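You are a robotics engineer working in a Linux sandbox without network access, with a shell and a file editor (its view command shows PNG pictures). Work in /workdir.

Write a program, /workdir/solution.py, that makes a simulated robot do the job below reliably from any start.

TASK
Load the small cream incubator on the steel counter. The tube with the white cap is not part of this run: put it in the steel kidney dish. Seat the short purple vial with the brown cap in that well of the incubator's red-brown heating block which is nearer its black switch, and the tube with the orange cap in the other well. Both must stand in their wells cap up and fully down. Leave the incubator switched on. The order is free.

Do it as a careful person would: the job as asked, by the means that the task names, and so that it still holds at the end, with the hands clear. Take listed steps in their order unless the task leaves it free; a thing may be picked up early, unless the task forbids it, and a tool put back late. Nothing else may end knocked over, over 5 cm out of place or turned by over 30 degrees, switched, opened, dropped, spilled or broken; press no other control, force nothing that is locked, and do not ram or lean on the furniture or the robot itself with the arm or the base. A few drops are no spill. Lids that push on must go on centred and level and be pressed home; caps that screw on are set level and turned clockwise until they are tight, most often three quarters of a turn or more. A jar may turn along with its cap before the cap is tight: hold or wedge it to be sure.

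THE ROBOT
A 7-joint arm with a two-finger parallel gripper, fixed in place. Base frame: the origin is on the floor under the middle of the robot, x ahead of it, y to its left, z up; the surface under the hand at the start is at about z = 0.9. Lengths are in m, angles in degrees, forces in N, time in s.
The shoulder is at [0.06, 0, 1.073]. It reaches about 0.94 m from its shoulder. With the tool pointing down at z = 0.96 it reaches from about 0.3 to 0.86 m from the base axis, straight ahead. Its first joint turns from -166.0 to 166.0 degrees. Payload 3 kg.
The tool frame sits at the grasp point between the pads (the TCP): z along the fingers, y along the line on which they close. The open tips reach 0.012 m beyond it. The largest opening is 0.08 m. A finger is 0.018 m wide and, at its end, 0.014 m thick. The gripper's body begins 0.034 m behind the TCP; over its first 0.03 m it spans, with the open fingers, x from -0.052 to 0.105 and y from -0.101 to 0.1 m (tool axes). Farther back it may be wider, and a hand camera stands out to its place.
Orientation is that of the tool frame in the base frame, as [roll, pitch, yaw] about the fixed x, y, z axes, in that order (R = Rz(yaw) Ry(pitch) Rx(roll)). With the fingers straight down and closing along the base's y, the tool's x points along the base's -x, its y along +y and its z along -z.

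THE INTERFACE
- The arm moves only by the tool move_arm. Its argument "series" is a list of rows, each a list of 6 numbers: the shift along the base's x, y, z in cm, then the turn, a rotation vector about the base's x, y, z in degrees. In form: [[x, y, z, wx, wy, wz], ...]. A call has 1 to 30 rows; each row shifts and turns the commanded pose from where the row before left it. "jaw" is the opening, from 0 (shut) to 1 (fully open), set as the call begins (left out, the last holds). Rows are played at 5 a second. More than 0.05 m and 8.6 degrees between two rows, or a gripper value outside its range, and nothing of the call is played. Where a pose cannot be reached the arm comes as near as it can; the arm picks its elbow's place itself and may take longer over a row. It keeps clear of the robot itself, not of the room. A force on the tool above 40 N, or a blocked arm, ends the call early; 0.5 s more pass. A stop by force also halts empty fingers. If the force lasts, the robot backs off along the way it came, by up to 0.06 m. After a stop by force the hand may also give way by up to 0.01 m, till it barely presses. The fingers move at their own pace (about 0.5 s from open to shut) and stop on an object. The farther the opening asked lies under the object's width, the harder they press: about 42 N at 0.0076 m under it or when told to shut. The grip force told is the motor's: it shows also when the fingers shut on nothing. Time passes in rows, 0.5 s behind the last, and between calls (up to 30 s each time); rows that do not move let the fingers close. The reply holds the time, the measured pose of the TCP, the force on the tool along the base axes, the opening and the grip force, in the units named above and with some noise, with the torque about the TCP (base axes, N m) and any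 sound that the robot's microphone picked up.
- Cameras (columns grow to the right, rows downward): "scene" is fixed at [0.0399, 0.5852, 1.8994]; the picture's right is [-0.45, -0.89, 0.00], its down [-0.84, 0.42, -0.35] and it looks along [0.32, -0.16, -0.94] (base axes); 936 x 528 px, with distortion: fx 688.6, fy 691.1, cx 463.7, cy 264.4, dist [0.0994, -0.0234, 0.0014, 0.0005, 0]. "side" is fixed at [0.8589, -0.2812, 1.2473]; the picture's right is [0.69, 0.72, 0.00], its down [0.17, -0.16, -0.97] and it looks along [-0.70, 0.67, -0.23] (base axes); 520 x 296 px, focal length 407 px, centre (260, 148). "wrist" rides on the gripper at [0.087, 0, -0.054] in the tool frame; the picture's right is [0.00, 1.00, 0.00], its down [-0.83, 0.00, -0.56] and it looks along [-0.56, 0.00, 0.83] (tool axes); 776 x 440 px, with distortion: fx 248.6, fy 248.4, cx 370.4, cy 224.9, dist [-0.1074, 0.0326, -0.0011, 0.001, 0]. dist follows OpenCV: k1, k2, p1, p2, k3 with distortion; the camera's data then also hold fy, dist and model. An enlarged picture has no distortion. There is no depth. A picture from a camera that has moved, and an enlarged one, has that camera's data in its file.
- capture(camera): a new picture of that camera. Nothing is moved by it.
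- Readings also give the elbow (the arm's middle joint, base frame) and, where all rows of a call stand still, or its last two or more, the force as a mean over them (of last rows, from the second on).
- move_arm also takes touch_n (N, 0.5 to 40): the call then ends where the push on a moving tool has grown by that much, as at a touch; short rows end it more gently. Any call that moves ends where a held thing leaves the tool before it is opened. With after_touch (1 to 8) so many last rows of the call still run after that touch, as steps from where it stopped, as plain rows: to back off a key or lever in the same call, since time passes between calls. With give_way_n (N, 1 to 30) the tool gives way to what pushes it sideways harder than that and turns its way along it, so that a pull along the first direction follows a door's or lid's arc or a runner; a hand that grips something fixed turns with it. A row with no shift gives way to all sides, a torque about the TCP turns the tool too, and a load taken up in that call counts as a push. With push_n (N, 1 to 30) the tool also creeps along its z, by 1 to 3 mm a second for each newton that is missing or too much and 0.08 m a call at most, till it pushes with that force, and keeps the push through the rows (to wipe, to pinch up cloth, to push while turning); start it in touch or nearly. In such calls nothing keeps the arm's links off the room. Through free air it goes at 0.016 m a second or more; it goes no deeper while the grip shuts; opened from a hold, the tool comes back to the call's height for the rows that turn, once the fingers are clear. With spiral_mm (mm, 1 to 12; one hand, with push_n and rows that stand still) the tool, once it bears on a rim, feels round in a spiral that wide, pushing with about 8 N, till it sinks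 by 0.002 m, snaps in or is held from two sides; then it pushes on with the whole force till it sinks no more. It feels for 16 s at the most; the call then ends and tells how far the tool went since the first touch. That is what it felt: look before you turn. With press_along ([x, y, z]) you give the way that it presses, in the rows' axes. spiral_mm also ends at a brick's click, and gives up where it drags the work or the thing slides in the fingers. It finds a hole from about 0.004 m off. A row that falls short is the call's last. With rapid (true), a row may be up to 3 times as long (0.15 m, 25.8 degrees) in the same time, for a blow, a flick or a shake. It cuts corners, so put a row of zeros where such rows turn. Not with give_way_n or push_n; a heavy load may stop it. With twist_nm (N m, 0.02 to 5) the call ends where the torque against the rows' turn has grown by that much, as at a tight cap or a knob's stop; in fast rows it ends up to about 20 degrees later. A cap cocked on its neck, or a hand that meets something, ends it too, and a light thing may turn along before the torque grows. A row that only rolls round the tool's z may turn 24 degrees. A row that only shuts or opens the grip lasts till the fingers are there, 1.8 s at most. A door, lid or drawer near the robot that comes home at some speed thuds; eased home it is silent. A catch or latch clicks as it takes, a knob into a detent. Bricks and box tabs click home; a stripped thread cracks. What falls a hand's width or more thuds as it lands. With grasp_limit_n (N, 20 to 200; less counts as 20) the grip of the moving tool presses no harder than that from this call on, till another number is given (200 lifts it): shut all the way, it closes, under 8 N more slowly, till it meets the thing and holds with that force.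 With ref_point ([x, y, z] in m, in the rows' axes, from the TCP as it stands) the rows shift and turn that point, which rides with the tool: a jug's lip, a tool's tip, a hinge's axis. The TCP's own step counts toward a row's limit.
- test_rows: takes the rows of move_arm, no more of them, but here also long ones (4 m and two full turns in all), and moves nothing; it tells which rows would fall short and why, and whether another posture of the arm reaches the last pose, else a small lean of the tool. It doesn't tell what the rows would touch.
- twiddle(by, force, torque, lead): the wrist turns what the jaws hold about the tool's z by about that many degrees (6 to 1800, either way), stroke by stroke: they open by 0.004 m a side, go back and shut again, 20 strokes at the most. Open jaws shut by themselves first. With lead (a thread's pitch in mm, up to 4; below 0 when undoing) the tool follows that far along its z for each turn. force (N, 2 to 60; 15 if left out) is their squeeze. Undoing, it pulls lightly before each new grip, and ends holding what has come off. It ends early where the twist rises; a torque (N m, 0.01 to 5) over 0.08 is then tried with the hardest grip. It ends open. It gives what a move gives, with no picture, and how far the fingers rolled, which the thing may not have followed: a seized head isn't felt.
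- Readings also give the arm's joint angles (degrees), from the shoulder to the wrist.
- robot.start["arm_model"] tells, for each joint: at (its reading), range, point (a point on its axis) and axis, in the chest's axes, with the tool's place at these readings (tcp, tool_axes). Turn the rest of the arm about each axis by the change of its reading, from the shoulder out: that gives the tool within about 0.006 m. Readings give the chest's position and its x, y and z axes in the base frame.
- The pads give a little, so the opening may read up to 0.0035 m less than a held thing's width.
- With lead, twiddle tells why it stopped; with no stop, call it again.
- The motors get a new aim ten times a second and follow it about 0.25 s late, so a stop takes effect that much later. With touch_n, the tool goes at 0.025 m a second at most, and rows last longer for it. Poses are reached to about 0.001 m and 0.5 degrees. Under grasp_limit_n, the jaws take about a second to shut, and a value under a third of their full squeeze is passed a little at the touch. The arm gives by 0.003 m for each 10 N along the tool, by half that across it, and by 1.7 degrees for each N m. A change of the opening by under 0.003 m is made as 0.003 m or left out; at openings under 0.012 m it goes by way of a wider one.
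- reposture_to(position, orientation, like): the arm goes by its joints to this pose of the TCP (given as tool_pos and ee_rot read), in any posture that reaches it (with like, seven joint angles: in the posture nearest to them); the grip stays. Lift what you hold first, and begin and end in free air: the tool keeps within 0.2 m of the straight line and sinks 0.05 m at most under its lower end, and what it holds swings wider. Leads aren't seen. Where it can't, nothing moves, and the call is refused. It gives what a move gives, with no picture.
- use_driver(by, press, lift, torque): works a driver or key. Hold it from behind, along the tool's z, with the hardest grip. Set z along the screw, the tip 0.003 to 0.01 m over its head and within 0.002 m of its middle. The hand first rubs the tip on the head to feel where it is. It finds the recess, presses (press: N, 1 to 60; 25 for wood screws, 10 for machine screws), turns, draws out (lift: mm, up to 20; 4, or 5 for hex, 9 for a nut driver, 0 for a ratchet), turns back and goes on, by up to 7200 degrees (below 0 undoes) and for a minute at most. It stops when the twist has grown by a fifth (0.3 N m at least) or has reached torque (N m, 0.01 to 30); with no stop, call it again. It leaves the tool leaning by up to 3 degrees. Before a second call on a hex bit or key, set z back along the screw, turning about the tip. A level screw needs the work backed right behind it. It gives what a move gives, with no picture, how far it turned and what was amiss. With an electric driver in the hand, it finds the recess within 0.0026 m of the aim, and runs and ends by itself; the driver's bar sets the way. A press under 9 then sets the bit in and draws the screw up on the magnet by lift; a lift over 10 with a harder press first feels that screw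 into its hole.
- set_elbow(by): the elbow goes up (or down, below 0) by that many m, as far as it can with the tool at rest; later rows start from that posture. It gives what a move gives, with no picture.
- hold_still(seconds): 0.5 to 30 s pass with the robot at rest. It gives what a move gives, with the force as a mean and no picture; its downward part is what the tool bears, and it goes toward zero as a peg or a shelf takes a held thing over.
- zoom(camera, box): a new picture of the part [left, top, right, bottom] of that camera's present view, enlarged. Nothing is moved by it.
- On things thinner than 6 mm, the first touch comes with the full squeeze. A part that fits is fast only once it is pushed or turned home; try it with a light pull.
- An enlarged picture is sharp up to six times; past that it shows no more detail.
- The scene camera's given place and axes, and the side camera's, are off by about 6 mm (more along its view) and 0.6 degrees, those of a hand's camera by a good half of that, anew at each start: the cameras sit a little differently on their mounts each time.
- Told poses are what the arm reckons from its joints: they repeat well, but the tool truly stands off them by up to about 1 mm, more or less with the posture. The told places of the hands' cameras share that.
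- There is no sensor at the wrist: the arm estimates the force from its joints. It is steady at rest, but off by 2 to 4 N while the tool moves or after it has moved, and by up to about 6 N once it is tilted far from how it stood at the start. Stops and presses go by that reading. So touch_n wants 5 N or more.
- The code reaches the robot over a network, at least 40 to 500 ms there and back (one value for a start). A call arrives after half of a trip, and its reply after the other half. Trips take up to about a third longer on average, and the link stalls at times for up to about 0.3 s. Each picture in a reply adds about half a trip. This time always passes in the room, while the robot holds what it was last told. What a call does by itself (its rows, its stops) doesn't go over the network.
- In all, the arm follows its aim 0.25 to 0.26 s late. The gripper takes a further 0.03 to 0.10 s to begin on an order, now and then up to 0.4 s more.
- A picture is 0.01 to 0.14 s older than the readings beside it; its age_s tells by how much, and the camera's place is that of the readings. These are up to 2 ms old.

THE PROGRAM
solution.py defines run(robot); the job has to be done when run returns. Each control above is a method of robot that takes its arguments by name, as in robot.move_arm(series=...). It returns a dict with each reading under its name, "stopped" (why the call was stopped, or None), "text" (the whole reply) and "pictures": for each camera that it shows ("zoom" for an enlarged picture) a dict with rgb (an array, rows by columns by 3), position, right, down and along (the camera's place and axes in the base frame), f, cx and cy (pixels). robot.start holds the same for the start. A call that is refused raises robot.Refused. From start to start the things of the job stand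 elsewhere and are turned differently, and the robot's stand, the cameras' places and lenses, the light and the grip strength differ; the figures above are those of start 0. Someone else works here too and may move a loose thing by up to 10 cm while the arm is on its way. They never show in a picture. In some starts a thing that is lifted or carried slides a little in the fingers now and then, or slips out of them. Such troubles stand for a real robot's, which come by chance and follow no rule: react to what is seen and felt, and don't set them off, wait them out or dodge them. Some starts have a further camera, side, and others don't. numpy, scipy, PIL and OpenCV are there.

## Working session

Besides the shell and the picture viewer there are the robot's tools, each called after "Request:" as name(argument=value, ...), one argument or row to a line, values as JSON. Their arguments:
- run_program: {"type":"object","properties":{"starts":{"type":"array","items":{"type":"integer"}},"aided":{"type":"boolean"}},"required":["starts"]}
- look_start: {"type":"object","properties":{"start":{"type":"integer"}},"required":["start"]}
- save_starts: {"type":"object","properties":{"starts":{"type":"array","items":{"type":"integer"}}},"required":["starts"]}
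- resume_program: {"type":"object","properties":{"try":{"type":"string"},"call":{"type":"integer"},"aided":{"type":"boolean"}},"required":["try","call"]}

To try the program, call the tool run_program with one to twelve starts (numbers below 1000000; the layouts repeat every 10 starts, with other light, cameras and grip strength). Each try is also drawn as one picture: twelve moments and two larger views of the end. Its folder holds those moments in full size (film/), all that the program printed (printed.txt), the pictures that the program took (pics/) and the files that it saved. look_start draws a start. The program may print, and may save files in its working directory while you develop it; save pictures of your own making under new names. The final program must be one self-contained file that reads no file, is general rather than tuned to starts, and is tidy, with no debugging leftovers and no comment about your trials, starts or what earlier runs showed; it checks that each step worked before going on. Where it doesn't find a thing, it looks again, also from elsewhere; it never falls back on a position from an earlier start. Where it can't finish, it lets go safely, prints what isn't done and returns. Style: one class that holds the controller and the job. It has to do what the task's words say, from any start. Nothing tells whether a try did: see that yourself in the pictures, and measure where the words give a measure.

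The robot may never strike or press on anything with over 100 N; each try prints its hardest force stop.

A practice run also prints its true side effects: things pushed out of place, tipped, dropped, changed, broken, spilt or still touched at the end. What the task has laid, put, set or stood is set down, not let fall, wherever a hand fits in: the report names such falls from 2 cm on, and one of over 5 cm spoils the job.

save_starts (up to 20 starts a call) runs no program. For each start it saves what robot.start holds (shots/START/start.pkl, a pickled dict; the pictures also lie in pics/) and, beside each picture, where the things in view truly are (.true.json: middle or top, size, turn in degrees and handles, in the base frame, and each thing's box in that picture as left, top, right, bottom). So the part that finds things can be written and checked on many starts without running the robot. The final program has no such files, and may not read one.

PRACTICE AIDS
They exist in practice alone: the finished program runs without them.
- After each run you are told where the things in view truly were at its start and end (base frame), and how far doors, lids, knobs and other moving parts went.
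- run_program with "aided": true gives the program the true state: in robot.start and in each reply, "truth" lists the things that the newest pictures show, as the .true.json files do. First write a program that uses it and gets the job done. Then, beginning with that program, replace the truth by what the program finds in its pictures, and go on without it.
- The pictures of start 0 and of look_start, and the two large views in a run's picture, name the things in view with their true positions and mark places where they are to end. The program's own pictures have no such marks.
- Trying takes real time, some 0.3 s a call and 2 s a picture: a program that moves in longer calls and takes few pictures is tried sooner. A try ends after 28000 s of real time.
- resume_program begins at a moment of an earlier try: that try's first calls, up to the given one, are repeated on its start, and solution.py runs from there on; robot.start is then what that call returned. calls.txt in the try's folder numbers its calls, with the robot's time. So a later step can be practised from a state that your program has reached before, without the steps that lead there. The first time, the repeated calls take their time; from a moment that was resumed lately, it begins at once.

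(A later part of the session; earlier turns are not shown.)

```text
truly, at the start (base frame, m): counterweight tube middle [0.626, 0.375, 0.956], turned -180.0 degrees; kidney dish middle [0.397, 0.074, 0.921], turned -11.0 degrees; spore test vial middle [0.34, 0.197, 0.926], turned 93.0 degrees; incubator left well top [0.631, 0.4, 0.92], turned -90.0 degrees; cell fluid tube middle [0.36, 0.31, 0.908], turned -90.0 degrees; incubator right well top [0.631, 0.34, 0.92], turned -90.0 degrees; incubator switch middle [0.576, 0.42, 0.953], turned to -12.0 degrees (shut -12.0, open 12.0); autoclave program dial middle [0.389, 0.585, 1.155], turned to 0.0 degrees (shut 0.0, open 140.0); autoclave start key middle [0.396, 0.573, 1.065], slid to -0.0 (shut 0.0, open 0.003); autoclave stop key middle [0.396, 0.573, 1.03], slid to -0.0 (shut 0.0, open 0.003); spore incubator middle [0.61, 0.37, 0.924], turned -90.0 degrees; autoclave switch middle [0.395, 0.573, 0.971], turned to 12.0 degrees (shut -12.0, open 12.0); autoclave lock lever middle [0.367, 0.678, 1.115], turned to 0.0 degrees (shut 0.0, open 90.0); sealing time slider middle [0.738, 0.22, 1.008], slid to 0.012 (shut 0.0, open 0.024)
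truly, at the end (base frame, m): counterweight tube middle [0.393, 0.058, 0.912], turned 79.0 degrees; kidney dish middle [0.397, 0.074, 0.921], turned -10.0 degrees; spore test vial middle [0.631, 0.4, 0.946], turned 94.0 degrees; incubator left well top [0.631, 0.4, 0.92], turned -90.0 degrees; cell fluid tube middle [0.631, 0.34, 0.96], turned 140.0 degrees; incubator right well top [0.631, 0.34, 0.92], turned -90.0 degrees; incubator switch middle [0.578, 0.42, 0.953], turned to 12.0 degrees (shut -12.0, open 12.0); spore incubator middle [0.61, 0.37, 0.924], turned -90.0 degrees; sealing time slider middle [0.738, 0.22, 1.008], slid to 0.012 (shut 0.0, open 0.024); autoclave start key middle [0.396, 0.573, 1.065], slid to -0.0 (shut 0.0, open 0.003); autoclave program dial middle [0.389, 0.585, 1.155], turned to 0.0 degrees (shut 0.0, open 140.0); autoclave stop key middle [0.396, 0.573, 1.03], slid to -0.0 (shut 0.0, open 0.003); sealer arm middle [0.75, 0.031, 1.048], turned to -24.0 degrees (shut -24.0, open 0.0); heat sealer middle [0.673, 0.06, 0.95], turned -90.0 degrees; autoclave switch middle [0.395, 0.573, 0.971], turned to 12.0 degrees (shut -12.0, open 12.0); spore incubator cord middle [0.84, 0.386, 0.928]
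truly, parts that move: incubator switch turns from -12 (shut) to 12 (open) degrees: -12 at the start, -12 to 12 on the way, 12 at the end; autoclave program dial turns from 0 (shut) to 140 (open) degrees: 0 at the start, 0 to 0 on the way, 0 at the end; autoclave start key slides from 0 (shut) to 3 (open) mm: -0 at the start, -0 to -0 on the way, -0 at the end; autoclave stop key slides from 0 (shut) to 3 (open) mm: -0 at the start, -0 to -0 on the way, -0 at the end; autoclave switch turns from -12 (shut) to 12 (open) degrees: 12 at the start, 12 to 12 on the way, 12 at the end; autoclave lock lever turns from 0 (shut) to 90 (open) degrees: 0 at the start, 0 to 0 on the way, 0 at the end; sealing time slider slides from 0 (shut) to 24 (open) mm: 12 at the start, 12 to 12 on the way, 12 at the end; sealer arm turns from -24 (shut) to 0 (open) degrees: -24 at the start, -24 to -24 on the way, -24 at the end
the tool changed by as much as was asked; the commanded pose now lies on the row's line, as far along as the tool got  spore t [0.631, 0.4, 0.946] y94 t0 rel[0, 0, 19]
51.8 jaw tcp[0.6308, 0.4001, 0.9654] gap0.03 0.1 q[38, 32, -3, 89, 2, 59, 34]   
53.0 up tcp[0.6306, 0.3995, 1.04] gap0.03 0.0 q[37, 28, -3, 84, 2, 68, 34]   
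59.5 via tcp[0.4108, 0.3098, 1.0481] gap0.03 0.0 q[37, -21, 8, 152, -65, 30, -81]   
60.9 jaw tcp[0.4105, 0.3095, 1.0491] gap0.036 0.0 q[37, -21, 8, 152, -65, 31, -81]   
62.3 over cell fluid tube tcp[0.3457, 0.31, 0.9776] gap0.036 0.2 q[40, -19, 14, 159, -75, 32, -62]   
65.5 down tcp[0.3464, 0.3107, 0.9162] gap0.036 0.1 q[38, -7, 16, 157, -90, 33, -45]   
66.9 jaw tcp[0.3464, 0.3107, 0.9163] gap0.0158 27.0 q[38, -7, 16, 157, -90, 33, -45]   cell fl [0.36, 0.31, 0.908] y-91 t90 rel[4, 1, 15]
68.2 lift tcp[0.3454, 0.3094, 1.0171] gap0.0158 27.0 q[42, -25, 12, 159, -64, 33, -73]   cell fl [0.359, 0.309, 1.009] y-91 t90 rel[4, 0, 15]
73.4 roll tcp[0.4606, 0.31, 1.0309] gap0.0158 27.0 q[84, -14, -58, 155, -38, -11, 13]   cell fl [0.466, 0.316, 1.017] y140 t0 rel[4, 0, 16]
74.5 elbow tcp[0.4606, 0.3097, 1.0309] gap0.0158 27.2 q[84, -14, -57, 155, -38, -11, 13]   
76.3 carry tcp[0.6304, 0.3402, 1.0299] gap0.0158 27.5 q[149, -27, -121, 125, -29, 0, -4]   cell fl [0.636, 0.347, 1.016] y140 t0 rel[4, 0, 16]
78.1 elbow tcp[0.6306, 0.3404, 1.03] gap0.0158 27.4 q[156, -22, -123, 127, 12, -1, -38]   
79.0 al tcp[0.6253, 0.3334, 1.0114] gap0.0158 26.9 q[156, -23, -123, 129, 12, -4, -39]   cell fl [0.63, 0.34, 0.998] y140 t0 rel[4, 1, 15]
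80.6 elbow tcp[0.6257, 0.3331, 1.0115] gap0.0158 27.3 q[162, -21, -126, 126, 40, -2, -63]   cell fl [0.631, 0.34, 0.998] y140 t0 rel[3, 0, 16]
83.2 ins tcp[0.6263, 0.3334, 0.9739] gap0.0158 26.9 q[163, -27, -126, 126, 38, -7, -64] stopped in row 2: the force on the tool changed by as much as was asked; the commanded pose now lies on the row's line, as far along as the tool got  cell fl [0.631, 0.34, 0.96] y140 t1 rel[4, 1, 16]
84.6 jaw tcp[0.6263, 0.3334, 0.9739] gap0.0338 0.0 q[163, -27, -126, 126, 38, -7, -64]   cell fl [0.631, 0.34, 0.96] y140 t0 rel[4, 1, 16]
85.8 back tcp[0.5939, 0.2952, 1.0233] gap0.0338 0.0 q[137, -18, -103, 135, 42, -2, -66]   
87.1 elbow tcp[0.5942, 0.2953, 1.0235] gap0.0338 0.0 q[144, -14, -108, 132, 59, 1, -79]   
90.3 up tcp[0.5097, 0.2694, 1.1494] gap0.0338 0.1 q[129, 27, -109, 114, 26, 77, 11]   
91.9 elbow tcp[0.5099, 0.2699, 1.149] gap0.0338 0.1 q[154, 12, -127, 114, 10, 73, 24]

start 3: the program ran to its end; ended at 94 s after 51 calls; force stops 0; side effects: none; picture: runs/006_start3/film.png
truly, at the start (base frame, m): counterweight tube middle [0.726, 0.275, 0.956], turned -180.0 degrees; kidney dish middle [0.44, -0.141, 0.921], turned 88.0 degrees; spore test vial middle [0.416, 0.177, 0.926], turned 39.0 degrees; incubator left well top [0.731, 0.3, 0.92], turned -90.0 degrees; cell fluid tube middle [0.46, 0.21, 0.908], turned -90.0 degrees; incubator right well top [0.731, 0.24, 0.92], turned -90.0 degrees; incubator switch middle [0.676, 0.32, 0.953], turned to -12.0 degrees (shut -12.0, open 12.0); autoclave program dial middle [0.489, 0.485, 1.155], turned to 0.0 degrees (shut 0.0, open 140.0); autoclave lock lever middle [0.467, 0.578, 1.115], turned to 0.0 degrees (shut 0.0, open 90.0); autoclave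 start key middle [0.496, 0.473, 1.065], slid to -0.0 (shut 0.0, open 0.003); autoclave stop key middle [0.496, 0.473, 1.03], slid to -0.0 (shut 0.0, open 0.003); autoclave door middle [0.494, 0.723, 1.09], turned to 0.0 degrees (shut 0.0, open 105.0); autoclave switch middle [0.495, 0.473, 0.971], turned to 12.0 degrees (shut -12.0, open 12.0)
truly, at the end (base frame, m): counterweight tube middle [0.453, -0.142, 0.912], turned 178.0 degrees; kidney dish middle [0.44, -0.141, 0.921], turned 88.0 degrees; spore test vial middle [0.731, 0.301, 0.946], turned 38.0 degrees; incubator left well top [0.731, 0.3, 0.92], turned -90.0 degrees; cell fluid tube middle [0.479, 0.177, 0.908], turned 97.0 degrees; incubator right well top [0.731, 0.24, 0.92], turned -90.0 degrees; incubator switch middle [0.678, 0.32, 0.953], turned to 12.0 degrees (shut -12.0, open 12.0); spore incubator middle [0.71, 0.27, 0.924], turned -90.0 degrees; sealing time slider middle [0.838, 0.12, 1.008], slid to 0.012 (shut 0.0, open 0.024); autoclave program dial middle [0.489, 0.485, 1.155], turned to 0.0 degrees (shut 0.0, open 140.0); sealer arm middle [0.85, -0.069, 1.048], turned to -24.0 degrees (shut -24.0, open 0.0); heat sealer middle [0.773, -0.04, 0.95], turned -90.0 degrees; spore incubator cord middle [0.94, 0.286, 0.928]; autoclave lock lever middle [0.467, 0.578, 1.115], turned to 0.0 degrees (shut 0.0, open 90.0); spore incubator plug middle [1.038, 0.27, 1.07], turned -90.0 degrees
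truly, parts that move: incubator switch turns from -12 (shut) to 12 (open) degrees: -12 at the start, -12 to 12 on the way, 12 at the end; autoclave program dial turns from 0 (shut) to 140 (open) degrees: 0 at the start, 0 to 0 on the way, 0 at the end; autoclave lock lever turns from 0 (shut) to 90 (open) degrees: 0 at the start, 0 to 0 on the way, 0 at the end; autoclave start key slides from 0 (shut) to 3 (open) mm: -0 at the start, -0 to -0 on the way, -0 at the end; autoclave stop key slides from 0 (shut) to 3 (open) mm: -0 at the start, -0 to -0 on the way, -0 at the end; autoclave door turns from 0 (shut) to 105 (open) degrees: 0 at the start, 0 to 0 on the way, 0 at the end; autoclave switch turns from -12 (shut) to 12 (open) degrees: 12 at the start, 12 to 12 on the way, 12 at the end; sealing time slider slides from 0 (shut) to 24 (open) mm: 12 at the start, 12 to 12 on the way, 12 at the end
.416, 0.1773, 1.0259] gap0.0151 30.1 q[22, -23, 4, 150, 2, 53, 25]   spore t [0.415, 0.177, 1.005] y38 t0 rel[1, 0, 21]
53.9 carry tcp[0.7306, 0.2994, 1.02] gap0.0149 30.3 q[23, 37, 2, 72, -1, 71, 24]   spore t [0.73, 0.299, 0.999] y38 t0 rel[1, 0, 21]
54.9 al tcp[0.7317, 0.3005, 1.005] gap0.0149 30.1 q[23, 38, 2, 73, -1, 69, 24]   spore t [0.731, 0.3, 0.984] y38 t0 rel[1, 0, 21]
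57.8 ins tcp[0.7323, 0.3006, 0.9668] gap0.0149 30.1 q[23, 40, 2, 76, -1, 65, 25] stopped in row 2: the force on the tool changed by as much as was asked; the commanded pose now lies on the row's line, as far along as the tool got  spore t [0.731, 0.301, 0.946] y38 t0 rel[1, 0, 21]
59.2 jaw tcp[0.7323, 0.3006, 0.9668] gap0.03 0.1 q[23, 40, 2, 76, -1, 65, 25]   
60.5 up tcp[0.7309, 0.3001, 1.0396] gap0.03 0.0 q[23, 37, 2, 70, -1, 73, 24]   
67.1 via tcp[0.5106, 0.2097, 1.051] gap0.03 0.1 q[10, -17, 11, 150, -72, 13, -91]   
68.5 jaw tcp[0.5107, 0.2098, 1.0508] gap0.0359 0.1 q[10, -17, 11, 150, -72, 13, -91]   
70.0 over cell fluid tube tcp[0.4453, 0.2097, 0.9791] gap0.0359 0.1 q[8, -17, 18, 156, -98, 14, -60]   
73.3 down tcp[0.4469, 0.2105, 0.9159] gap0.0359 0.1 q[10, -5, 18, 153, -117, 21, -39]   
74.8 jaw tcp[0.4468, 0.2104, 0.9158] gap0.0159 29.5 q[10, -5, 18, 153, -117, 20, -40]   
76.2 lift tcp[0.4448, 0.2104, 1.0178] gap0.0157 30.1 q[10, -24, 16, 159, -79, 12, -79]   cell fl [0.458, 0.21, 1.01] y-90 t90 rel[4, 0, 15]
77.3 elbow tcp[0.445, 0.2104, 1.0179] gap0.0157 30.0 q[10, -24, 16, 159, -79, 12, -79]   
78.7 roll tcp[0.4599, 0.2105, 1.0193] gap0.0 23.0 q[7, -20, 14, 157, -79, 6, -65] stopped in row 3: the held thing left the tool; the commanded pose is now the measured one thud cell fl [0.479, 0.177, 0.908] y97 t90 rel
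81.0 carry tcp[0.7308, 0.2397, 1.0295] gap0.0 23.8 q[2, 21, 16, 111, -60, 13, -94]   
82.1 elbow tcp[0.7304, 0.2397, 1.0298] gap0.0 23.2 q[2, 20, 15, 111, -61, 13, -93]   
84.6 al tcp[0.9346, 0.29, 1.0152] gap0.0 23.4 q[15, 72, 15, 27, -31, 40, -132]   
85.9 elbow tcp[0.9345, 0.2901, 1.0159] gap0.0 23.3 q[16, 71, 12, 29, -28, 39, -133]   
87.2 ins tcp[0.9351, 0.2895, 1.0143] gap0.0 23.7 q[19, 71, 0, 30, -14, 38, -136]   
88.6 jaw tcp[0.9352, 0.2893, 1.0145] gap0.034 0.1 q[19, 71, 0, 30, -14, 38, -136]   
89.7 back tcp[0.9385, 0.2796, 1.0154] gap0.034 0.1 q[21, 71, -7, 30, -5, 37, -139]   
93.1 up tcp[0.6093, 0.1705, 1.1497] gap0.034 0.0 q[43, 17, -21, 85, -17, 99, -103]   
94.2 elbow tcp[0.6097, 0.1707, 1.15] gap0.034 0.1 q[42, 17, -21, 85, -17, 99, -103]

start 4: the program ran to its end; ended at 87 s after 55 calls; force stops 0; side effects: none; picture: runs/006_start4/film.png
truly, at the start (base frame, m): counterweight tube middle [0.626, 0.375, 0.956], turned -180.0 degrees; kidney dish middle [0.412, 0.133, 0.921], turned -77.0 degrees; spore test vial middle [0.33, 0.365, 0.926], turned 175.0 degrees; incubator left well top [0.631, 0.4, 0.92], turned -90.0 degrees; cell fluid tube middle [0.36, 0.31, 0.908], turned -90.0 degrees; incubator right well top [0.631, 0.34, 0.92], turned -90.0 degrees; incubator switch middle [0.576, 0.42, 0.953], turned to -12.0 degrees (shut -12.0, open 12.0); autoclave program dial middle [0.389, 0.585, 1.155], turned to 0.0 degrees (shut 0.0, open 140.0); autoclave start key middle [0.396, 0.573, 1.065], slid to -0.0 (shut 0.0, open 0.003); autoclave stop key middle [0.396, 0.573, 1.03], slid to -0.0 (shut 0.0, open 0.003); autoclave lock lever middle [0.367, 0.678, 1.115], turned to 0.0 degrees (shut 0.0, open 90.0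); autoclave switch middle [0.395, 0.573, 0.971], turned to 12.0 degrees (shut -12.0, open 12.0)
truly, at the end (base frame, m): counterweight tube middle [0.396, 0.129, 0.912], turned -167.0 degrees; kidney dish middle [0.411, 0.133, 0.921], turned -77.0 degrees; spore test vial middle [0.63, 0.4, 0.946], turned 174.0 degrees; incubator left well top [0.631, 0.4, 0.92], turned -90.0 degrees; cell fluid tube middle [0.631, 0.339, 0.96], turned 140.0 degrees; incubator right well top [0.631, 0.34, 0.92], turned -90.0 degrees; incubator switch middle [0.576, 0.42, 0.953], turned to -12.0 degrees (shut -12.0, open 12.0); spore incubator middle [0.61, 0.37, 0.924], turned -90.0 degrees; sealing time slider middle [0.738, 0.22, 1.008], slid to 0.012 (shut 0.0, open 0.024); autoclave start key middle [0.396, 0.573, 1.065], slid to -0.0 (shut 0.0, open 0.003); autoclave program dial middle [0.389, 0.585, 1.155], turned to 0.0 degrees (shut 0.0, open 140.0); autoclave stop key middle [0.396, 0.573, 1.03], slid to -0.0 (shut 0.0, open 0.003); sealer arm middle [0.75, 0.031, 1.048], turned to -24.0 degrees (shut -24.0, open 0.0); heat sealer middle [0.673, 0.06, 0.95], turned -90.0 degrees; autoclave switch middle [0.395, 0.573, 0.971], turned to 12.0 degrees (shut -12.0, open 12.0); spore incubator cord middle [0.84, 0.386, 0.928]
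truly, parts that move: incubator switch turns from -12 (shut) to 12 (open) degrees: -12 at the start, -12 to -0.1 on the way, -12 at the end; autoclave program dial turns from 0 (shut) to 140 (open) degrees: 0 at the start, 0 to 0 on the way, 0 at the end; autoclave start key slides from 0 (shut) to 3 (open) mm: -0 at the start, -0 to -0 on the way, -0 at the end; autoclave stop key slides from 0 (shut) to 3 (open) mm: -0 at the start, -0 to -0 on the way, -0 at the end; autoclave lock lever turns from 0 (shut) to 90 (open) degrees: 0 at the start, 0 to 0 on the way, 0 at the end; autoclave switch turns from -12 (shut) to 12 (open) degrees: 12 at the start, 12 to 12 on the way, 12 at the end; sealing time slider slides from 0 (shut) to 24 (open) mm: 12 at the start, 12 to 12 on the way, 12 at the end; sealer arm turns from -24 (shut) to 0 (open) degrees: -24 at the start, -24 to -24 on the way, -24 at the end
on the tool changed by as much as was asked; the commanded pose now lies on the row's line, as far along as the tool got  spore t [0.63, 0.4, 0.946] y174 t0 rel[0, 0, 20]
50.5 jaw tcp[0.63, 0.4004, 0.966] gap0.0299 0.1 q[47, 33, -14, 89, 9, 60, 30]   
51.4 up tcp[0.6315, 0.3996, 1.0402] gap0.0299 0.0 q[46, 29, -15, 84, 7, 69, 31]   
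57.8 via tcp[0.4108, 0.3103, 1.0488] gap0.0299 0.0 q[51, -20, -4, 152, -70, 35, -78]   
59.0 jaw tcp[0.4112, 0.3107, 1.049] gap0.0359 0.1 q[51, -20, -4, 151, -70, 35, -78]   
60.1 over cell fluid tube tcp[0.3459, 0.3094, 0.9777] gap0.0359 0.1 q[52, -18, 2, 159, -78, 35, -60]   
63.1 down tcp[0.3461, 0.31, 0.9158] gap0.0359 0.1 q[50, -7, 4, 157, -91, 34, -45]   
64.3 jaw tcp[0.3461, 0.31, 0.9158] gap0.016 30.8 q[50, -7, 4, 157, -91, 34, -45]   
65.4 lift tcp[0.346, 0.3104, 1.0189] gap0.016 30.4 q[54, -24, 0, 159, -69, 38, -71]   cell fl [0.36, 0.31, 1.011] y-90 t90 rel[4, 0, 15]
70.4 roll tcp[0.4602, 0.3112, 1.029] gap0.016 31.3 q[84, -12, -60, 153, -54, -12, 28]   cell fl [0.465, 0.317, 1.015] y141 t0 rel[5, 0, 15]
71.2 elbow tcp[0.4606, 0.3102, 1.0295] gap0.016 30.9 q[84, -12, -59, 153, -54, -12, 28]   cell fl [0.465, 0.316, 1.015] y141 t1 rel[5, 0, 15]
72.8 carry tcp[0.6309, 0.3403, 1.0296] gap0.016 30.8 q[147, -29, -120, 124, -43, 2, 7]   cell fl [0.636, 0.346, 1.015] y141 t1 rel[5, 0, 16]
74.8 elbow tcp[0.6305, 0.3406, 1.0301] gap0.016 30.9 q[159, -20, -124, 126, 21, -1, -45]   cell fl [0.635, 0.346, 1.016] y141 t1 rel[5, 0, 15]
75.5 al tcp[0.6272, 0.3343, 1.0114] gap0.016 30.3 q[158, -23, -124, 128, 21, -4, -46]   cell fl [0.632, 0.34, 0.997] y140 t1 rel[5, 0, 15]
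76.4 elbow tcp[0.6272, 0.3346, 1.0116] gap0.016 31.6 q[158, -23, -124, 128, 21, -3, -46]   cell fl [0.632, 0.34, 0.997] y141 t0 rel[5, 0, 15]
78.8 ins tcp[0.6266, 0.3337, 0.9743] gap0.016 31.4 q[161, -28, -127, 128, 19, -8, -47] stopped in row 2: the force on the tool changed by as much as was asked; the commanded pose now lies on the row's line, as far along as the tool got  cell fl [0.631, 0.339, 0.96] y140 t0 rel[5, 0, 15]
80.0 jaw tcp[0.6266, 0.3337, 0.9742] gap0.0338 0.0 q[161, -28, -127, 128, 19, -8, -47]   
80.9 back tcp[0.5945, 0.2963, 1.024] gap0.0338 0.0 q[134, -20, -103, 137, 19, -4, -47]   
82.8 elbow tcp[0.5947, 0.2966, 1.0241] gap0.0338 0.1 q[159, -9, -124, 130, 70, 6, -86]   
85.7 up tcp[0.5098, 0.27, 1.1492] gap0.0338 0.0 q[132, 23, -111, 114, 22, 76, 14]   
86.9 elbow tcp[0.5095, 0.2695, 1.1503] gap0.0338 0.1 q[146, 14, -120, 114, 13, 74, 21]

start 5: the program ran to its end; ended at 88 s after 49 calls; force stops 0; side effects: none; picture: runs/006_start5/film.png
truly, at the start (base frame, m): counterweight tube middle [0.626, 0.325, 0.956], turned -180.0 degrees; kidney dish middle [0.407, -0.06, 0.921], turned 54.0 degrees; spore test vial middle [0.373, 0.353, 0.926], turned 125.0 degrees; incubator left well top [0.631, 0.35, 0.92], turned -90.0 degrees; cell fluid tube middle [0.36, 0.26, 0.908], turned -90.0 degrees; incubator right well top [0.631, 0.29, 0.92], turned -90.0 degrees; incubator switch middle [0.577, 0.37, 0.953], turned to -12.0 degrees (shut -12.0, open 12.0); sealer arm middle [0.75, -0.019, 1.048], turned to -24.0 degrees (shut -24.0, open 0.0); sealing time slider middle [0.738, 0.17, 1.008], slid to 0.012 (shut 0.0, open 0.024); heat sealer middle [0.673, 0.01, 0.95], turned -90.0 degrees
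truly, at the end (base frame, m): counterweight tube middle [0.419, -0.07, 0.912], turned 144.0 degrees; kidney dish middle [0.407, -0.06, 0.921], turned 54.0 degrees; spore test vial middle [0.631, 0.349, 0.946], turned 124.0 degrees; incubator left well top [0.631, 0.35, 0.92], turned -90.0 degrees; cell fluid tube middle [0.631, 0.289, 0.96], turned 140.0 degrees; incubator right well top [0.631, 0.29, 0.92], turned -90.0 degrees; incubator switch middle [0.578, 0.37, 0.953], turned to 12.0 degrees (shut -12.0, open 12.0); spore incubator middle [0.61, 0.32, 0.924], turned -90.0 degrees; sealing time slider middle [0.738, 0.17, 1.008], slid to 0.012 (shut 0.0, open 0.024); autoclave start key middle [0.397, 0.523, 1.065], slid to -0.0 (shut 0.0, open 0.003); autoclave program dial middle [0.389, 0.535, 1.155], turned to 0.0 degrees (shut 0.0, open 140.0); autoclave stop key middle [0.397, 0.523, 1.03], slid to -0.0 (shut 0.0, open 0.003); sealer arm middle [0.75, -0.019, 1.048], turned to -24.0 degrees (shut -24.0, open 0.0); heat sealer middle [0.673, 0.01, 0.95], turned -90.0 degrees; autoclave switch middle [0.395, 0.523, 0.971], turned to 12.0 degrees (shut -12.0, open 12.0); spore incubator cord middle [0.84, 0.336, 0.928]
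truly, parts that move: incubator switch turns from -12 (shut) to 12 (open) degrees: -12 at the start, -12 to 12 on the way, 12 at the end; sealer arm turns from -24 (shut) to 0 (open) degrees: -24 at the start, -24 to -24 on the way, -24 at the end; sealing time slider slides from 0 (shut) to 24 (open) mm: 12 at the start, 12 to 12 on the way, 12 at the end; autoclave program dial turns from 0 (shut) to 140 (open) degrees: 0 at the start, 0 to 0 on the way, 0 at the end; autoclave start key slides from 0 (shut) to 3 (open) mm: -0 at the start, -0 to -0 on the way, -0 at the end; autoclave stop key slides from 0 (shut) to 3 (open) mm: -0 at the start, -0 to -0 on the way, -0 at the end; autoclave switch turns from -12 (shut) to 12 (open) degrees: 12 at the start, 12 to 12 on the way, 12 at the end; indicator drawer slides from 0 (shut) to 460 (open) mm: 0 at the start, 0 to 0 on the way, 0 at the end
the tool changed by as much as was asked; the commanded pose now lies on the row's line, as far along as the tool got  spore t [0.631, 0.349, 0.946] y124 t0 rel[0, -1, 20]
47.0 jaw tcp[0.6306, 0.3495, 0.966] gap0.0297 0.1 q[29, 27, 3, 97, -2, 56, 32]   
48.0 up tcp[0.631, 0.3501, 1.0404] gap0.0297 0.1 q[29, 23, 3, 92, -2, 65, 32]   
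54.4 via tcp[0.4111, 0.2598, 1.049] gap0.0297 0.1 q[28, -28, 11, 159, -63, 24, -87]   
55.6 jaw tcp[0.4112, 0.2599, 1.0491] gap0.0356 0.0 q[28, -28, 11, 159, -64, 24, -87]   
56.8 over cell fluid tube tcp[0.3455, 0.2603, 0.9776] gap0.0356 0.1 q[26, -28, 21, 167, -74, 23, -66]   
59.9 down tcp[0.3459, 0.2599, 0.9162] gap0.0356 0.1 q[22, -14, 26, 163, -96, 26, -43]   
61.9 jaw tcp[0.3459, 0.26, 0.9162] gap0.0158 28.7 q[22, -14, 26, 163, -96, 26, -43]   
63.1 lift tcp[0.3463, 0.26, 1.0179] gap0.0158 28.5 q[32, -34, 16, 167, -61, 26, -81]   cell fl [0.361, 0.26, 1.01] y-90 t90 rel[5, 0, 16]
64.0 elbow tcp[0.3464, 0.26, 1.0175] gap0.0158 28.0 q[32, -34, 16, 167, -61, 26, -80]   cell fl [0.361, 0.26, 1.009] y-90 t90 rel[4, 0, 16]
69.1 roll tcp[0.4608, 0.2599, 1.0308] gap0.0158 27.8 q[78, -23, -54, 162, -20, -9, -10]   cell fl [0.466, 0.266, 1.016] y140 t0 rel[5, 0, 16]
72.6 elbow tcp[0.4608, 0.2601, 1.0308] gap0.0158 28.7 q[78, -23, -53, 162, -18, -9, -11]   
74.2 carry tcp[0.6302, 0.2901, 1.0297] gap0.0158 28.6 q[136, -26, -111, 131, -12, 0, -23]   cell fl [0.635, 0.296, 1.016] y140 t0 rel[4, 0, 15]
76.4 elbow tcp[0.6305, 0.2902, 1.0298] gap0.0158 28.1 q[161, -13, -130, 126, 58, 7, -79]   
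77.2 al tcp[0.6266, 0.2844, 1.0127] gap0.0158 28.4 q[156, -16, -124, 127, 60, 4, -83]   cell fl [0.631, 0.29, 0.999] y140 t0 rel[5, 0, 15]
78.2 elbow tcp[0.6266, 0.284, 1.0124] gap0.0158 28.5 q[156, -16, -124, 127, 60, 4, -83]   
80.7 ins tcp[0.6263, 0.2838, 0.9737] gap0.0158 28.6 q[153, -26, -119, 127, 58, -4, -87] stopped in row 2: the force on the tool changed by as much as was asked; the commanded pose now lies on the row's line, as far along as the tool got  cell fl [0.631, 0.289, 0.96] y140 t0 rel[5, 0, 15]
81.9 jaw tcp[0.6263, 0.2838, 0.9737] gap0.0339 0.0 q[153, -26, -119, 127, 58, -4, -87]   
82.9 back tcp[0.595, 0.245, 1.023] gap0.0339 0.1 q[128, -10, -99, 134, 70, 8, -91]   
83.9 elbow tcp[0.5948, 0.2463, 1.0229] gap0.0339 0.1 q[129, -10, -99, 134, 69, 8, -90]   
86.9 up tcp[0.5093, 0.2194, 1.1498] gap0.0339 0.1 q[122, 40, -113, 117, 37, 84, -3]   
88.4 elbow tcp[0.5098, 0.219, 1.1505] gap0.0339 0.2 q[149, 18, -129, 119, 14, 74, 15]

start 6: the program ran to its end; ended at 83 s after 48 calls; force stops 0; side effects: none; picture: runs/006_start6/film.png
truly, at the start (base frame, m): counterweight tube middle [0.676, 0.325, 0.956], turned -180.0 degrees; kidney dish middle [0.44, 0.073, 0.921], turned -59.0 degrees; spore test vial middle [0.496, 0.303, 0.926], turned -40.0 degrees; incubator left well top [0.681, 0.35, 0.92], turned -90.0 degrees; cell fluid tube middle [0.41, 0.26, 0.908], turned -90.0 degrees; incubator right well top [0.681, 0.29, 0.92], turned -90.0 degrees; incubator switch middle [0.627, 0.37, 0.953], turned to -12.0 degrees (shut -12.0, open 12.0); autoclave program dial middle [0.439, 0.535, 1.155], turned to 0.0 degrees (shut 0.0, open 140.0); autoclave start key middle [0.447, 0.523, 1.065], slid to -0.0 (shut 0.0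, open 0.003); autoclave lock lever middle [0.417, 0.628, 1.115], turned to 0.0 degrees (shut 0.0, open 90.0); autoclave stop key middle [0.447, 0.523, 1.03], slid to -0.0 (shut 0.0, open 0.003); autoclave switch middle [0.445, 0.523, 0.971], turned to 12.0 degrees (shut -12.0, open 12.0); autoclave door middle [0.444, 0.773, 1.09], turned to 0.0 degrees (shut 0.0, open 105.0)
truly, at the end (base frame, m): counterweight tube middle [0.427, 0.065, 0.912], turned -149.0 degrees; kidney dish middle [0.44, 0.073, 0.921], turned -59.0 degrees; spore test vial middle [0.497, 0.301, 0.926], turned -31.0 degrees; incubator left well top [0.681, 0.35, 0.92], turned -90.0 degrees; cell fluid tube middle [0.682, 0.29, 0.96], turned 133.0 degrees; incubator right well top [0.681, 0.29, 0.92], turned -90.0 degrees; incubator switch middle [0.628, 0.37, 0.953], turned to 12.0 degrees (shut -12.0, open 12.0); spore incubator middle [0.66, 0.32, 0.924], turned -90.0 degrees; sealing time slider middle [0.788, 0.17, 1.008], slid to 0.012 (shut 0.0, open 0.024); autoclave start key middle [0.447, 0.523, 1.065], slid to -0.0 (shut 0.0, open 0.003); autoclave program dial middle [0.439, 0.535, 1.155], turned to 0.0 degrees (shut 0.0, open 140.0); autoclave stop key middle [0.447, 0.523, 1.03], slid to -0.0 (shut 0.0, open 0.003); sealer arm middle [0.8, -0.019, 1.048], turned to -24.0 degrees (shut -24.0, open 0.0); heat sealer middle [0.723, 0.01, 0.95], turned -90.0 degrees; autoclave switch middle [0.445, 0.523, 0.971], turned to 12.0 degrees (shut -12.0, open 12.0); spore incubator cord middle [0.89, 0.336, 0.928]
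truly, parts that move: incubator switch turns from -12 (shut) to 12 (open) degrees: -12 at the start, -12 to 12 on the way, 12 at the end; autoclave program dial turns from 0 (shut) to 140 (open) degrees: 0 at the start, 0 to 0 on the way, 0 at the end; autoclave start key slides from 0 (shut) to 3 (open) mm: -0 at the start, -0 to -0 on the way, -0 at the end; autoclave lock lever turns from 0 (shut) to 90 (open) degrees: 0 at the start, 0 to 0 on the way, 0 at the end; autoclave stop key slides from 0 (shut) to 3 (open) mm: -0 at the start, -0 to -0 on the way, -0 at the end; autoclave switch turns from -12 (shut) to 12 (open) degrees: 12 at the start, 12 to 12 on the way, 12 at the end; autoclave door turns from 0 (shut) to 105 (open) degrees: 0 at the start, 0 to 0 on the way, 0 at the end; sealing time slider slides from 0 (shut) to 24 (open) mm: 12 at the start, 12 to 12 on the way, 12 at the end
1, 1.0132] gap0.0 14.6 q[29, 63, -4, 28, 4, 89, 27]   
43.9 ins tcp[0.7599, 0.3711, 1.0125] gap0.0 15.2 q[29, 62, -4, 31, 4, 88, 27]   
45.1 jaw tcp[0.76, 0.3711, 1.0126] gap0.0301 0.2 q[29, 62, -4, 31, 4, 88, 27]   
46.6 up tcp[0.6803, 0.3499, 1.0405] gap0.0301 0.2 q[32, 31, -4, 79, 2, 70, 28]   
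53.0 via tcp[0.4603, 0.2602, 1.0485] gap0.0301 0.1 q[27, -20, 6, 152, -70, 23, -86]   
54.2 jaw tcp[0.4603, 0.2603, 1.0485] gap0.036 0.1 q[27, -20, 6, 152, -70, 23, -86]   
55.3 over cell fluid tube tcp[0.396, 0.2596, 0.9784] gap0.036 0.1 q[27, -19, 13, 160, -85, 23, -64]   
58.4 down tcp[0.3962, 0.2602, 0.9158] gap0.036 0.0 q[26, -7, 15, 157, -102, 27, -44]   
60.0 jaw tcp[0.3962, 0.2602, 0.916] gap0.0158 28.0 q[26, -7, 15, 157, -102, 27, -44]   
61.1 lift tcp[0.3957, 0.2598, 1.0181] gap0.0158 27.7 q[29, -26, 11, 161, -71, 24, -78]   cell fl [0.41, 0.26, 1.01] y-90 t90 rel[4, 0, 16]
66.1 roll tcp[0.5105, 0.26, 1.0282] gap0.0158 28.0 q[96, -22, -73, 154, -17, -7, -16]   cell fl [0.515, 0.266, 1.014] y140 t0 rel[5, 0, 15]
68.5 elbow tcp[0.5103, 0.26, 1.0287] gap0.0158 27.9 q[90, -16, -52, 146, 72, -1, -89]   cell fl [0.515, 0.266, 1.015] y140 t0 rel[4, 0, 15]
70.1 carry tcp[0.6804, 0.2898, 1.0305] gap0.0158 27.5 q[77, 27, -58, 114, 87, 35, -90]   cell fl [0.685, 0.296, 1.016] y140 t0 rel[5, 0, 16]
71.5 elbow tcp[0.681, 0.2893, 1.0302] gap0.0158 28.2 q[59, 19, -36, 114, 78, 26, -88]   cell fl [0.686, 0.295, 1.016] y140 t0 rel[5, 0, 15]
72.3 al tcp[0.6759, 0.2847, 1.0113] gap0.0157 26.9 q[58, 20, -34, 115, 82, 26, -92]   cell fl [0.681, 0.291, 0.997] y133 t1 rel[4, 0, 16]
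73.2 elbow tcp[0.6755, 0.2847, 1.012] gap0.0157 27.2 q[58, 19, -34, 115, 82, 26, -92]   cell fl [0.681, 0.291, 0.998] y133 t1 rel[4, 0, 16]
75.7 ins tcp[0.6773, 0.2837, 0.9743] gap0.0157 27.7 q[55, 23, -32, 114, 90, 26, -100] stopped in row 2: the force on the tool changed by as much as was asked; the commanded pose now lies on the row's line, as far along as the tool got  cell fl [0.682, 0.29, 0.96] y133 t1 rel[5, 0, 16]
76.9 jaw tcp[0.6763, 0.2843, 0.9742] gap0.0337 0.1 q[55, 23, -32, 114, 91, 26, -100]   cell fl [0.682, 0.29, 0.96] y133 t0 rel[4, -1, 16]
78.1 back tcp[0.6456, 0.2459, 1.0233] gap0.0337 0.1 q[57, 11, -34, 124, 80, 24, -94]   
79.0 elbow tcp[0.6458, 0.2459, 1.0232] gap0.0337 0.1 q[57, 11, -34, 124, 80, 24, -94]   
82.0 up tcp[0.5599, 0.2193, 1.1511] gap0.0337 0.0 q[60, -4, -35, 110, -2, 73, 25]   
82.8 elbow tcp[0.56, 0.2194, 1.151] gap0.0337 0.1 q[60, -4, -35, 110, -2, 73, 25]

start 7: the program ran to its end; ended at 84 s after 50 calls; force stops 0; side effects: none; picture: runs/006_start7/film.png
truly, at the start (base frame, m): counterweight tube middle [0.676, 0.325, 0.956], turned -180.0 degrees; kidney dish middle [0.454, 0.093, 0.921], turned 105.0 degrees; spore test vial middle [0.451, 0.36, 0.926], turned 132.0 degrees; incubator left well top [0.681, 0.35, 0.92], turned -90.0 degrees; cell fluid tube middle [0.41, 0.26, 0.908], turned -90.0 degrees; incubator right well top [0.681, 0.29, 0.92], turned -90.0 degrees; incubator switch middle [0.627, 0.37, 0.953], turned to -12.0 degrees (shut -12.0, open 12.0); autoclave program dial middle [0.439, 0.535, 1.155], turned to 0.0 degrees (shut 0.0, open 140.0); autoclave start key middle [0.447, 0.523, 1.065], slid to -0.0 (shut 0.0, open 0.003); autoclave lock lever middle [0.417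, 0.628, 1.115], turned to 0.0 degrees (shut 0.0, open 90.0); autoclave stop key middle [0.447, 0.523, 1.03], slid to -0.0 (shut 0.0, open 0.003); autoclave switch middle [0.445, 0.523, 0.971], turned to 12.0 degrees (shut -12.0, open 12.0)
truly, at the end (base frame, m): counterweight tube middle [0.47, 0.097, 0.912], turned -165.0 degrees; kidney dish middle [0.455, 0.093, 0.921], turned 105.0 degrees; spore test vial middle [0.681, 0.349, 0.946], turned 117.0 degrees; incubator left well top [0.681, 0.35, 0.92], turned -90.0 degrees; cell fluid tube middle [0.681, 0.29, 0.96], turned 140.0 degrees; incubator right well top [0.681, 0.29, 0.92], turned -90.0 degrees; incubator switch middle [0.628, 0.37, 0.953], turned to 12.0 degrees (shut -12.0, open 12.0); spore incubator middle [0.66, 0.32, 0.924], turned -90.0 degrees; sealing time slider middle [0.788, 0.17, 1.008], slid to 0.012 (shut 0.0, open 0.024); autoclave start key middle [0.447, 0.523, 1.065], slid to -0.0 (shut 0.0, open 0.003); autoclave program dial middle [0.439, 0.535, 1.155], turned to 0.0 degrees (shut 0.0, open 140.0); autoclave stop key middle [0.447, 0.523, 1.03], slid to -0.0 (shut 0.0, open 0.003); sealer arm middle [0.8, -0.019, 1.048], turned to -24.0 degrees (shut -24.0, open 0.0); heat sealer middle [0.723, 0.01, 0.95], turned -90.0 degrees; autoclave switch middle [0.445, 0.523, 0.971], turned to 12.0 degrees (shut -12.0, open 12.0); spore incubator cord middle [0.89, 0.336, 0.928]
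truly, parts that move: incubator switch turns from -12 (shut) to 12 (open) degrees: -12 at the start, -12 to 12 on the way, 12 at the end; autoclave program dial turns from 0 (shut) to 140 (open) degrees: 0 at the start, 0 to 0 on the way, 0 at the end; autoclave start key slides from 0 (shut) to 3 (open) mm: -0 at the start, -0 to -0 on the way, -0 at the end; autoclave lock lever turns from 0 (shut) to 90 (open) degrees: 0 at the start, 0 to 0 on the way, 0 at the end; autoclave stop key slides from 0 (shut) to 3 (open) mm: -0 at the start, -0 to -0 on the way, -0 at the end; autoclave switch turns from -12 (shut) to 12 (open) degrees: 12 at the start, 12 to 12 on the way, 12 at the end; sealing time slider slides from 0 (shut) to 24 (open) mm: 12 at the start, 12 to 12 on the way, 12 at the end; sealer arm turns from -24 (shut) to 0 (open) degrees: -24 at the start, -24 to -24 on the way, -24 at the end
ar along as the tool got  spore t [0.681, 0.35, 0.946] y117 t1 rel[-1, 1, 21]
46.1 jaw tcp[0.6796, 0.3495, 0.9669] gap0.0297 0.0 q[32, 35, -4, 84, 2, 61, 28]   spore t [0.681, 0.349, 0.946] y117 t0 rel[-1, 0, 21]
47.1 up tcp[0.6808, 0.3499, 1.0396] gap0.0297 0.0 q[32, 32, -4, 78, 2, 70, 28]   
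53.5 via tcp[0.4602, 0.2603, 1.0518] gap0.0297 0.1 q[27, -20, 6, 152, -69, 23, -86]   
54.7 jaw tcp[0.4603, 0.2604, 1.0518] gap0.0357 0.0 q[27, -20, 6, 152, -69, 23, -86]   
55.8 over cell fluid tube tcp[0.3958, 0.2603, 0.978] gap0.0357 0.1 q[26, -19, 14, 160, -85, 23, -63]   
58.9 down tcp[0.3969, 0.2596, 0.9163] gap0.0357 0.0 q[25, -7, 15, 157, -103, 26, -44]   
60.5 jaw tcp[0.3969, 0.2595, 0.9163] gap0.0159 28.3 q[25, -7, 15, 157, -103, 26, -44]   
61.7 lift tcp[0.3956, 0.2597, 1.018] gap0.0159 27.3 q[30, -26, 10, 161, -72, 24, -77]   cell fl [0.409, 0.26, 1.01] y-90 t90 rel[4, 0, 15]
66.7 roll tcp[0.5098, 0.2606, 1.0286] gap0.0159 27.6 q[96, -22, -73, 154, -20, -7, -13]   cell fl [0.514, 0.267, 1.015] y140 t0 rel[4, 1, 15]
69.1 elbow tcp[0.5103, 0.2603, 1.0286] gap0.0159 27.9 q[91, -16, -53, 146, 72, -1, -89]   cell fl [0.515, 0.267, 1.015] y140 t0 rel[4, 1, 15]
70.7 carry tcp[0.681, 0.2893, 1.0301] gap0.0159 27.2 q[78, 27, -59, 114, 88, 36, -89]   cell fl [0.686, 0.296, 1.016] y140 t0 rel[4, 0, 16]
72.0 elbow tcp[0.6805, 0.2893, 1.0298] gap0.0159 27.6 q[63, 20, -40, 114, 80, 27, -88]   cell fl [0.685, 0.296, 1.016] y140 t0 rel[4, 1, 15]
72.8 al tcp[0.6767, 0.2832, 1.0128] gap0.0159 28.2 q[62, 20, -39, 115, 84, 27, -92]   cell fl [0.681, 0.29, 0.999] y140 t0 rel[4, 1, 15]
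74.1 elbow tcp[0.6767, 0.2836, 1.0127] gap0.0159 28.2 q[41, 17, -16, 115, 77, 21, -90]   cell fl [0.681, 0.291, 0.998] y140 t0 rel[4, 1, 16]
76.7 ins tcp[0.6765, 0.2825, 0.9741] gap0.0159 27.7 q[39, 21, -14, 114, 85, 20, -99] stopped in row 2: the force on the tool changed by as much as was asked; the commanded pose now lies on the row's line, as far along as the tool got  cell fl [0.681, 0.289, 0.96] y140 t0 rel[4, 1, 16]
77.9 jaw tcp[0.6767, 0.2836, 0.974] gap0.0338 0.1 q[39, 21, -14, 114, 85, 20, -98]   cell fl [0.681, 0.29, 0.96] y140 t0 rel[4, 1, 15]
78.8 back tcp[0.6443, 0.2442, 1.0222] gap0.0338 0.0 q[39, 9, -16, 124, 77, 20, -94]   
79.7 elbow tcp[0.6446, 0.2443, 1.0226] gap0.0338 0.0 q[39, 9, -16, 124, 77, 20, -94]   
82.7 up tcp[0.56, 0.2206, 1.1514] gap0.0338 0.0 q[41, -3, -17, 110, -1, 73, 25]   
83.7 elbow tcp[0.5602, 0.2209, 1.1511] gap0.0338 0.1 q[41, -3, -17, 110, -1, 73, 24]

start 8: the program ran to its end; ended at 82 s after 47 calls; force stops 3, the hardest at 75 N; side effects: none; picture: runs/006_start8/film.png
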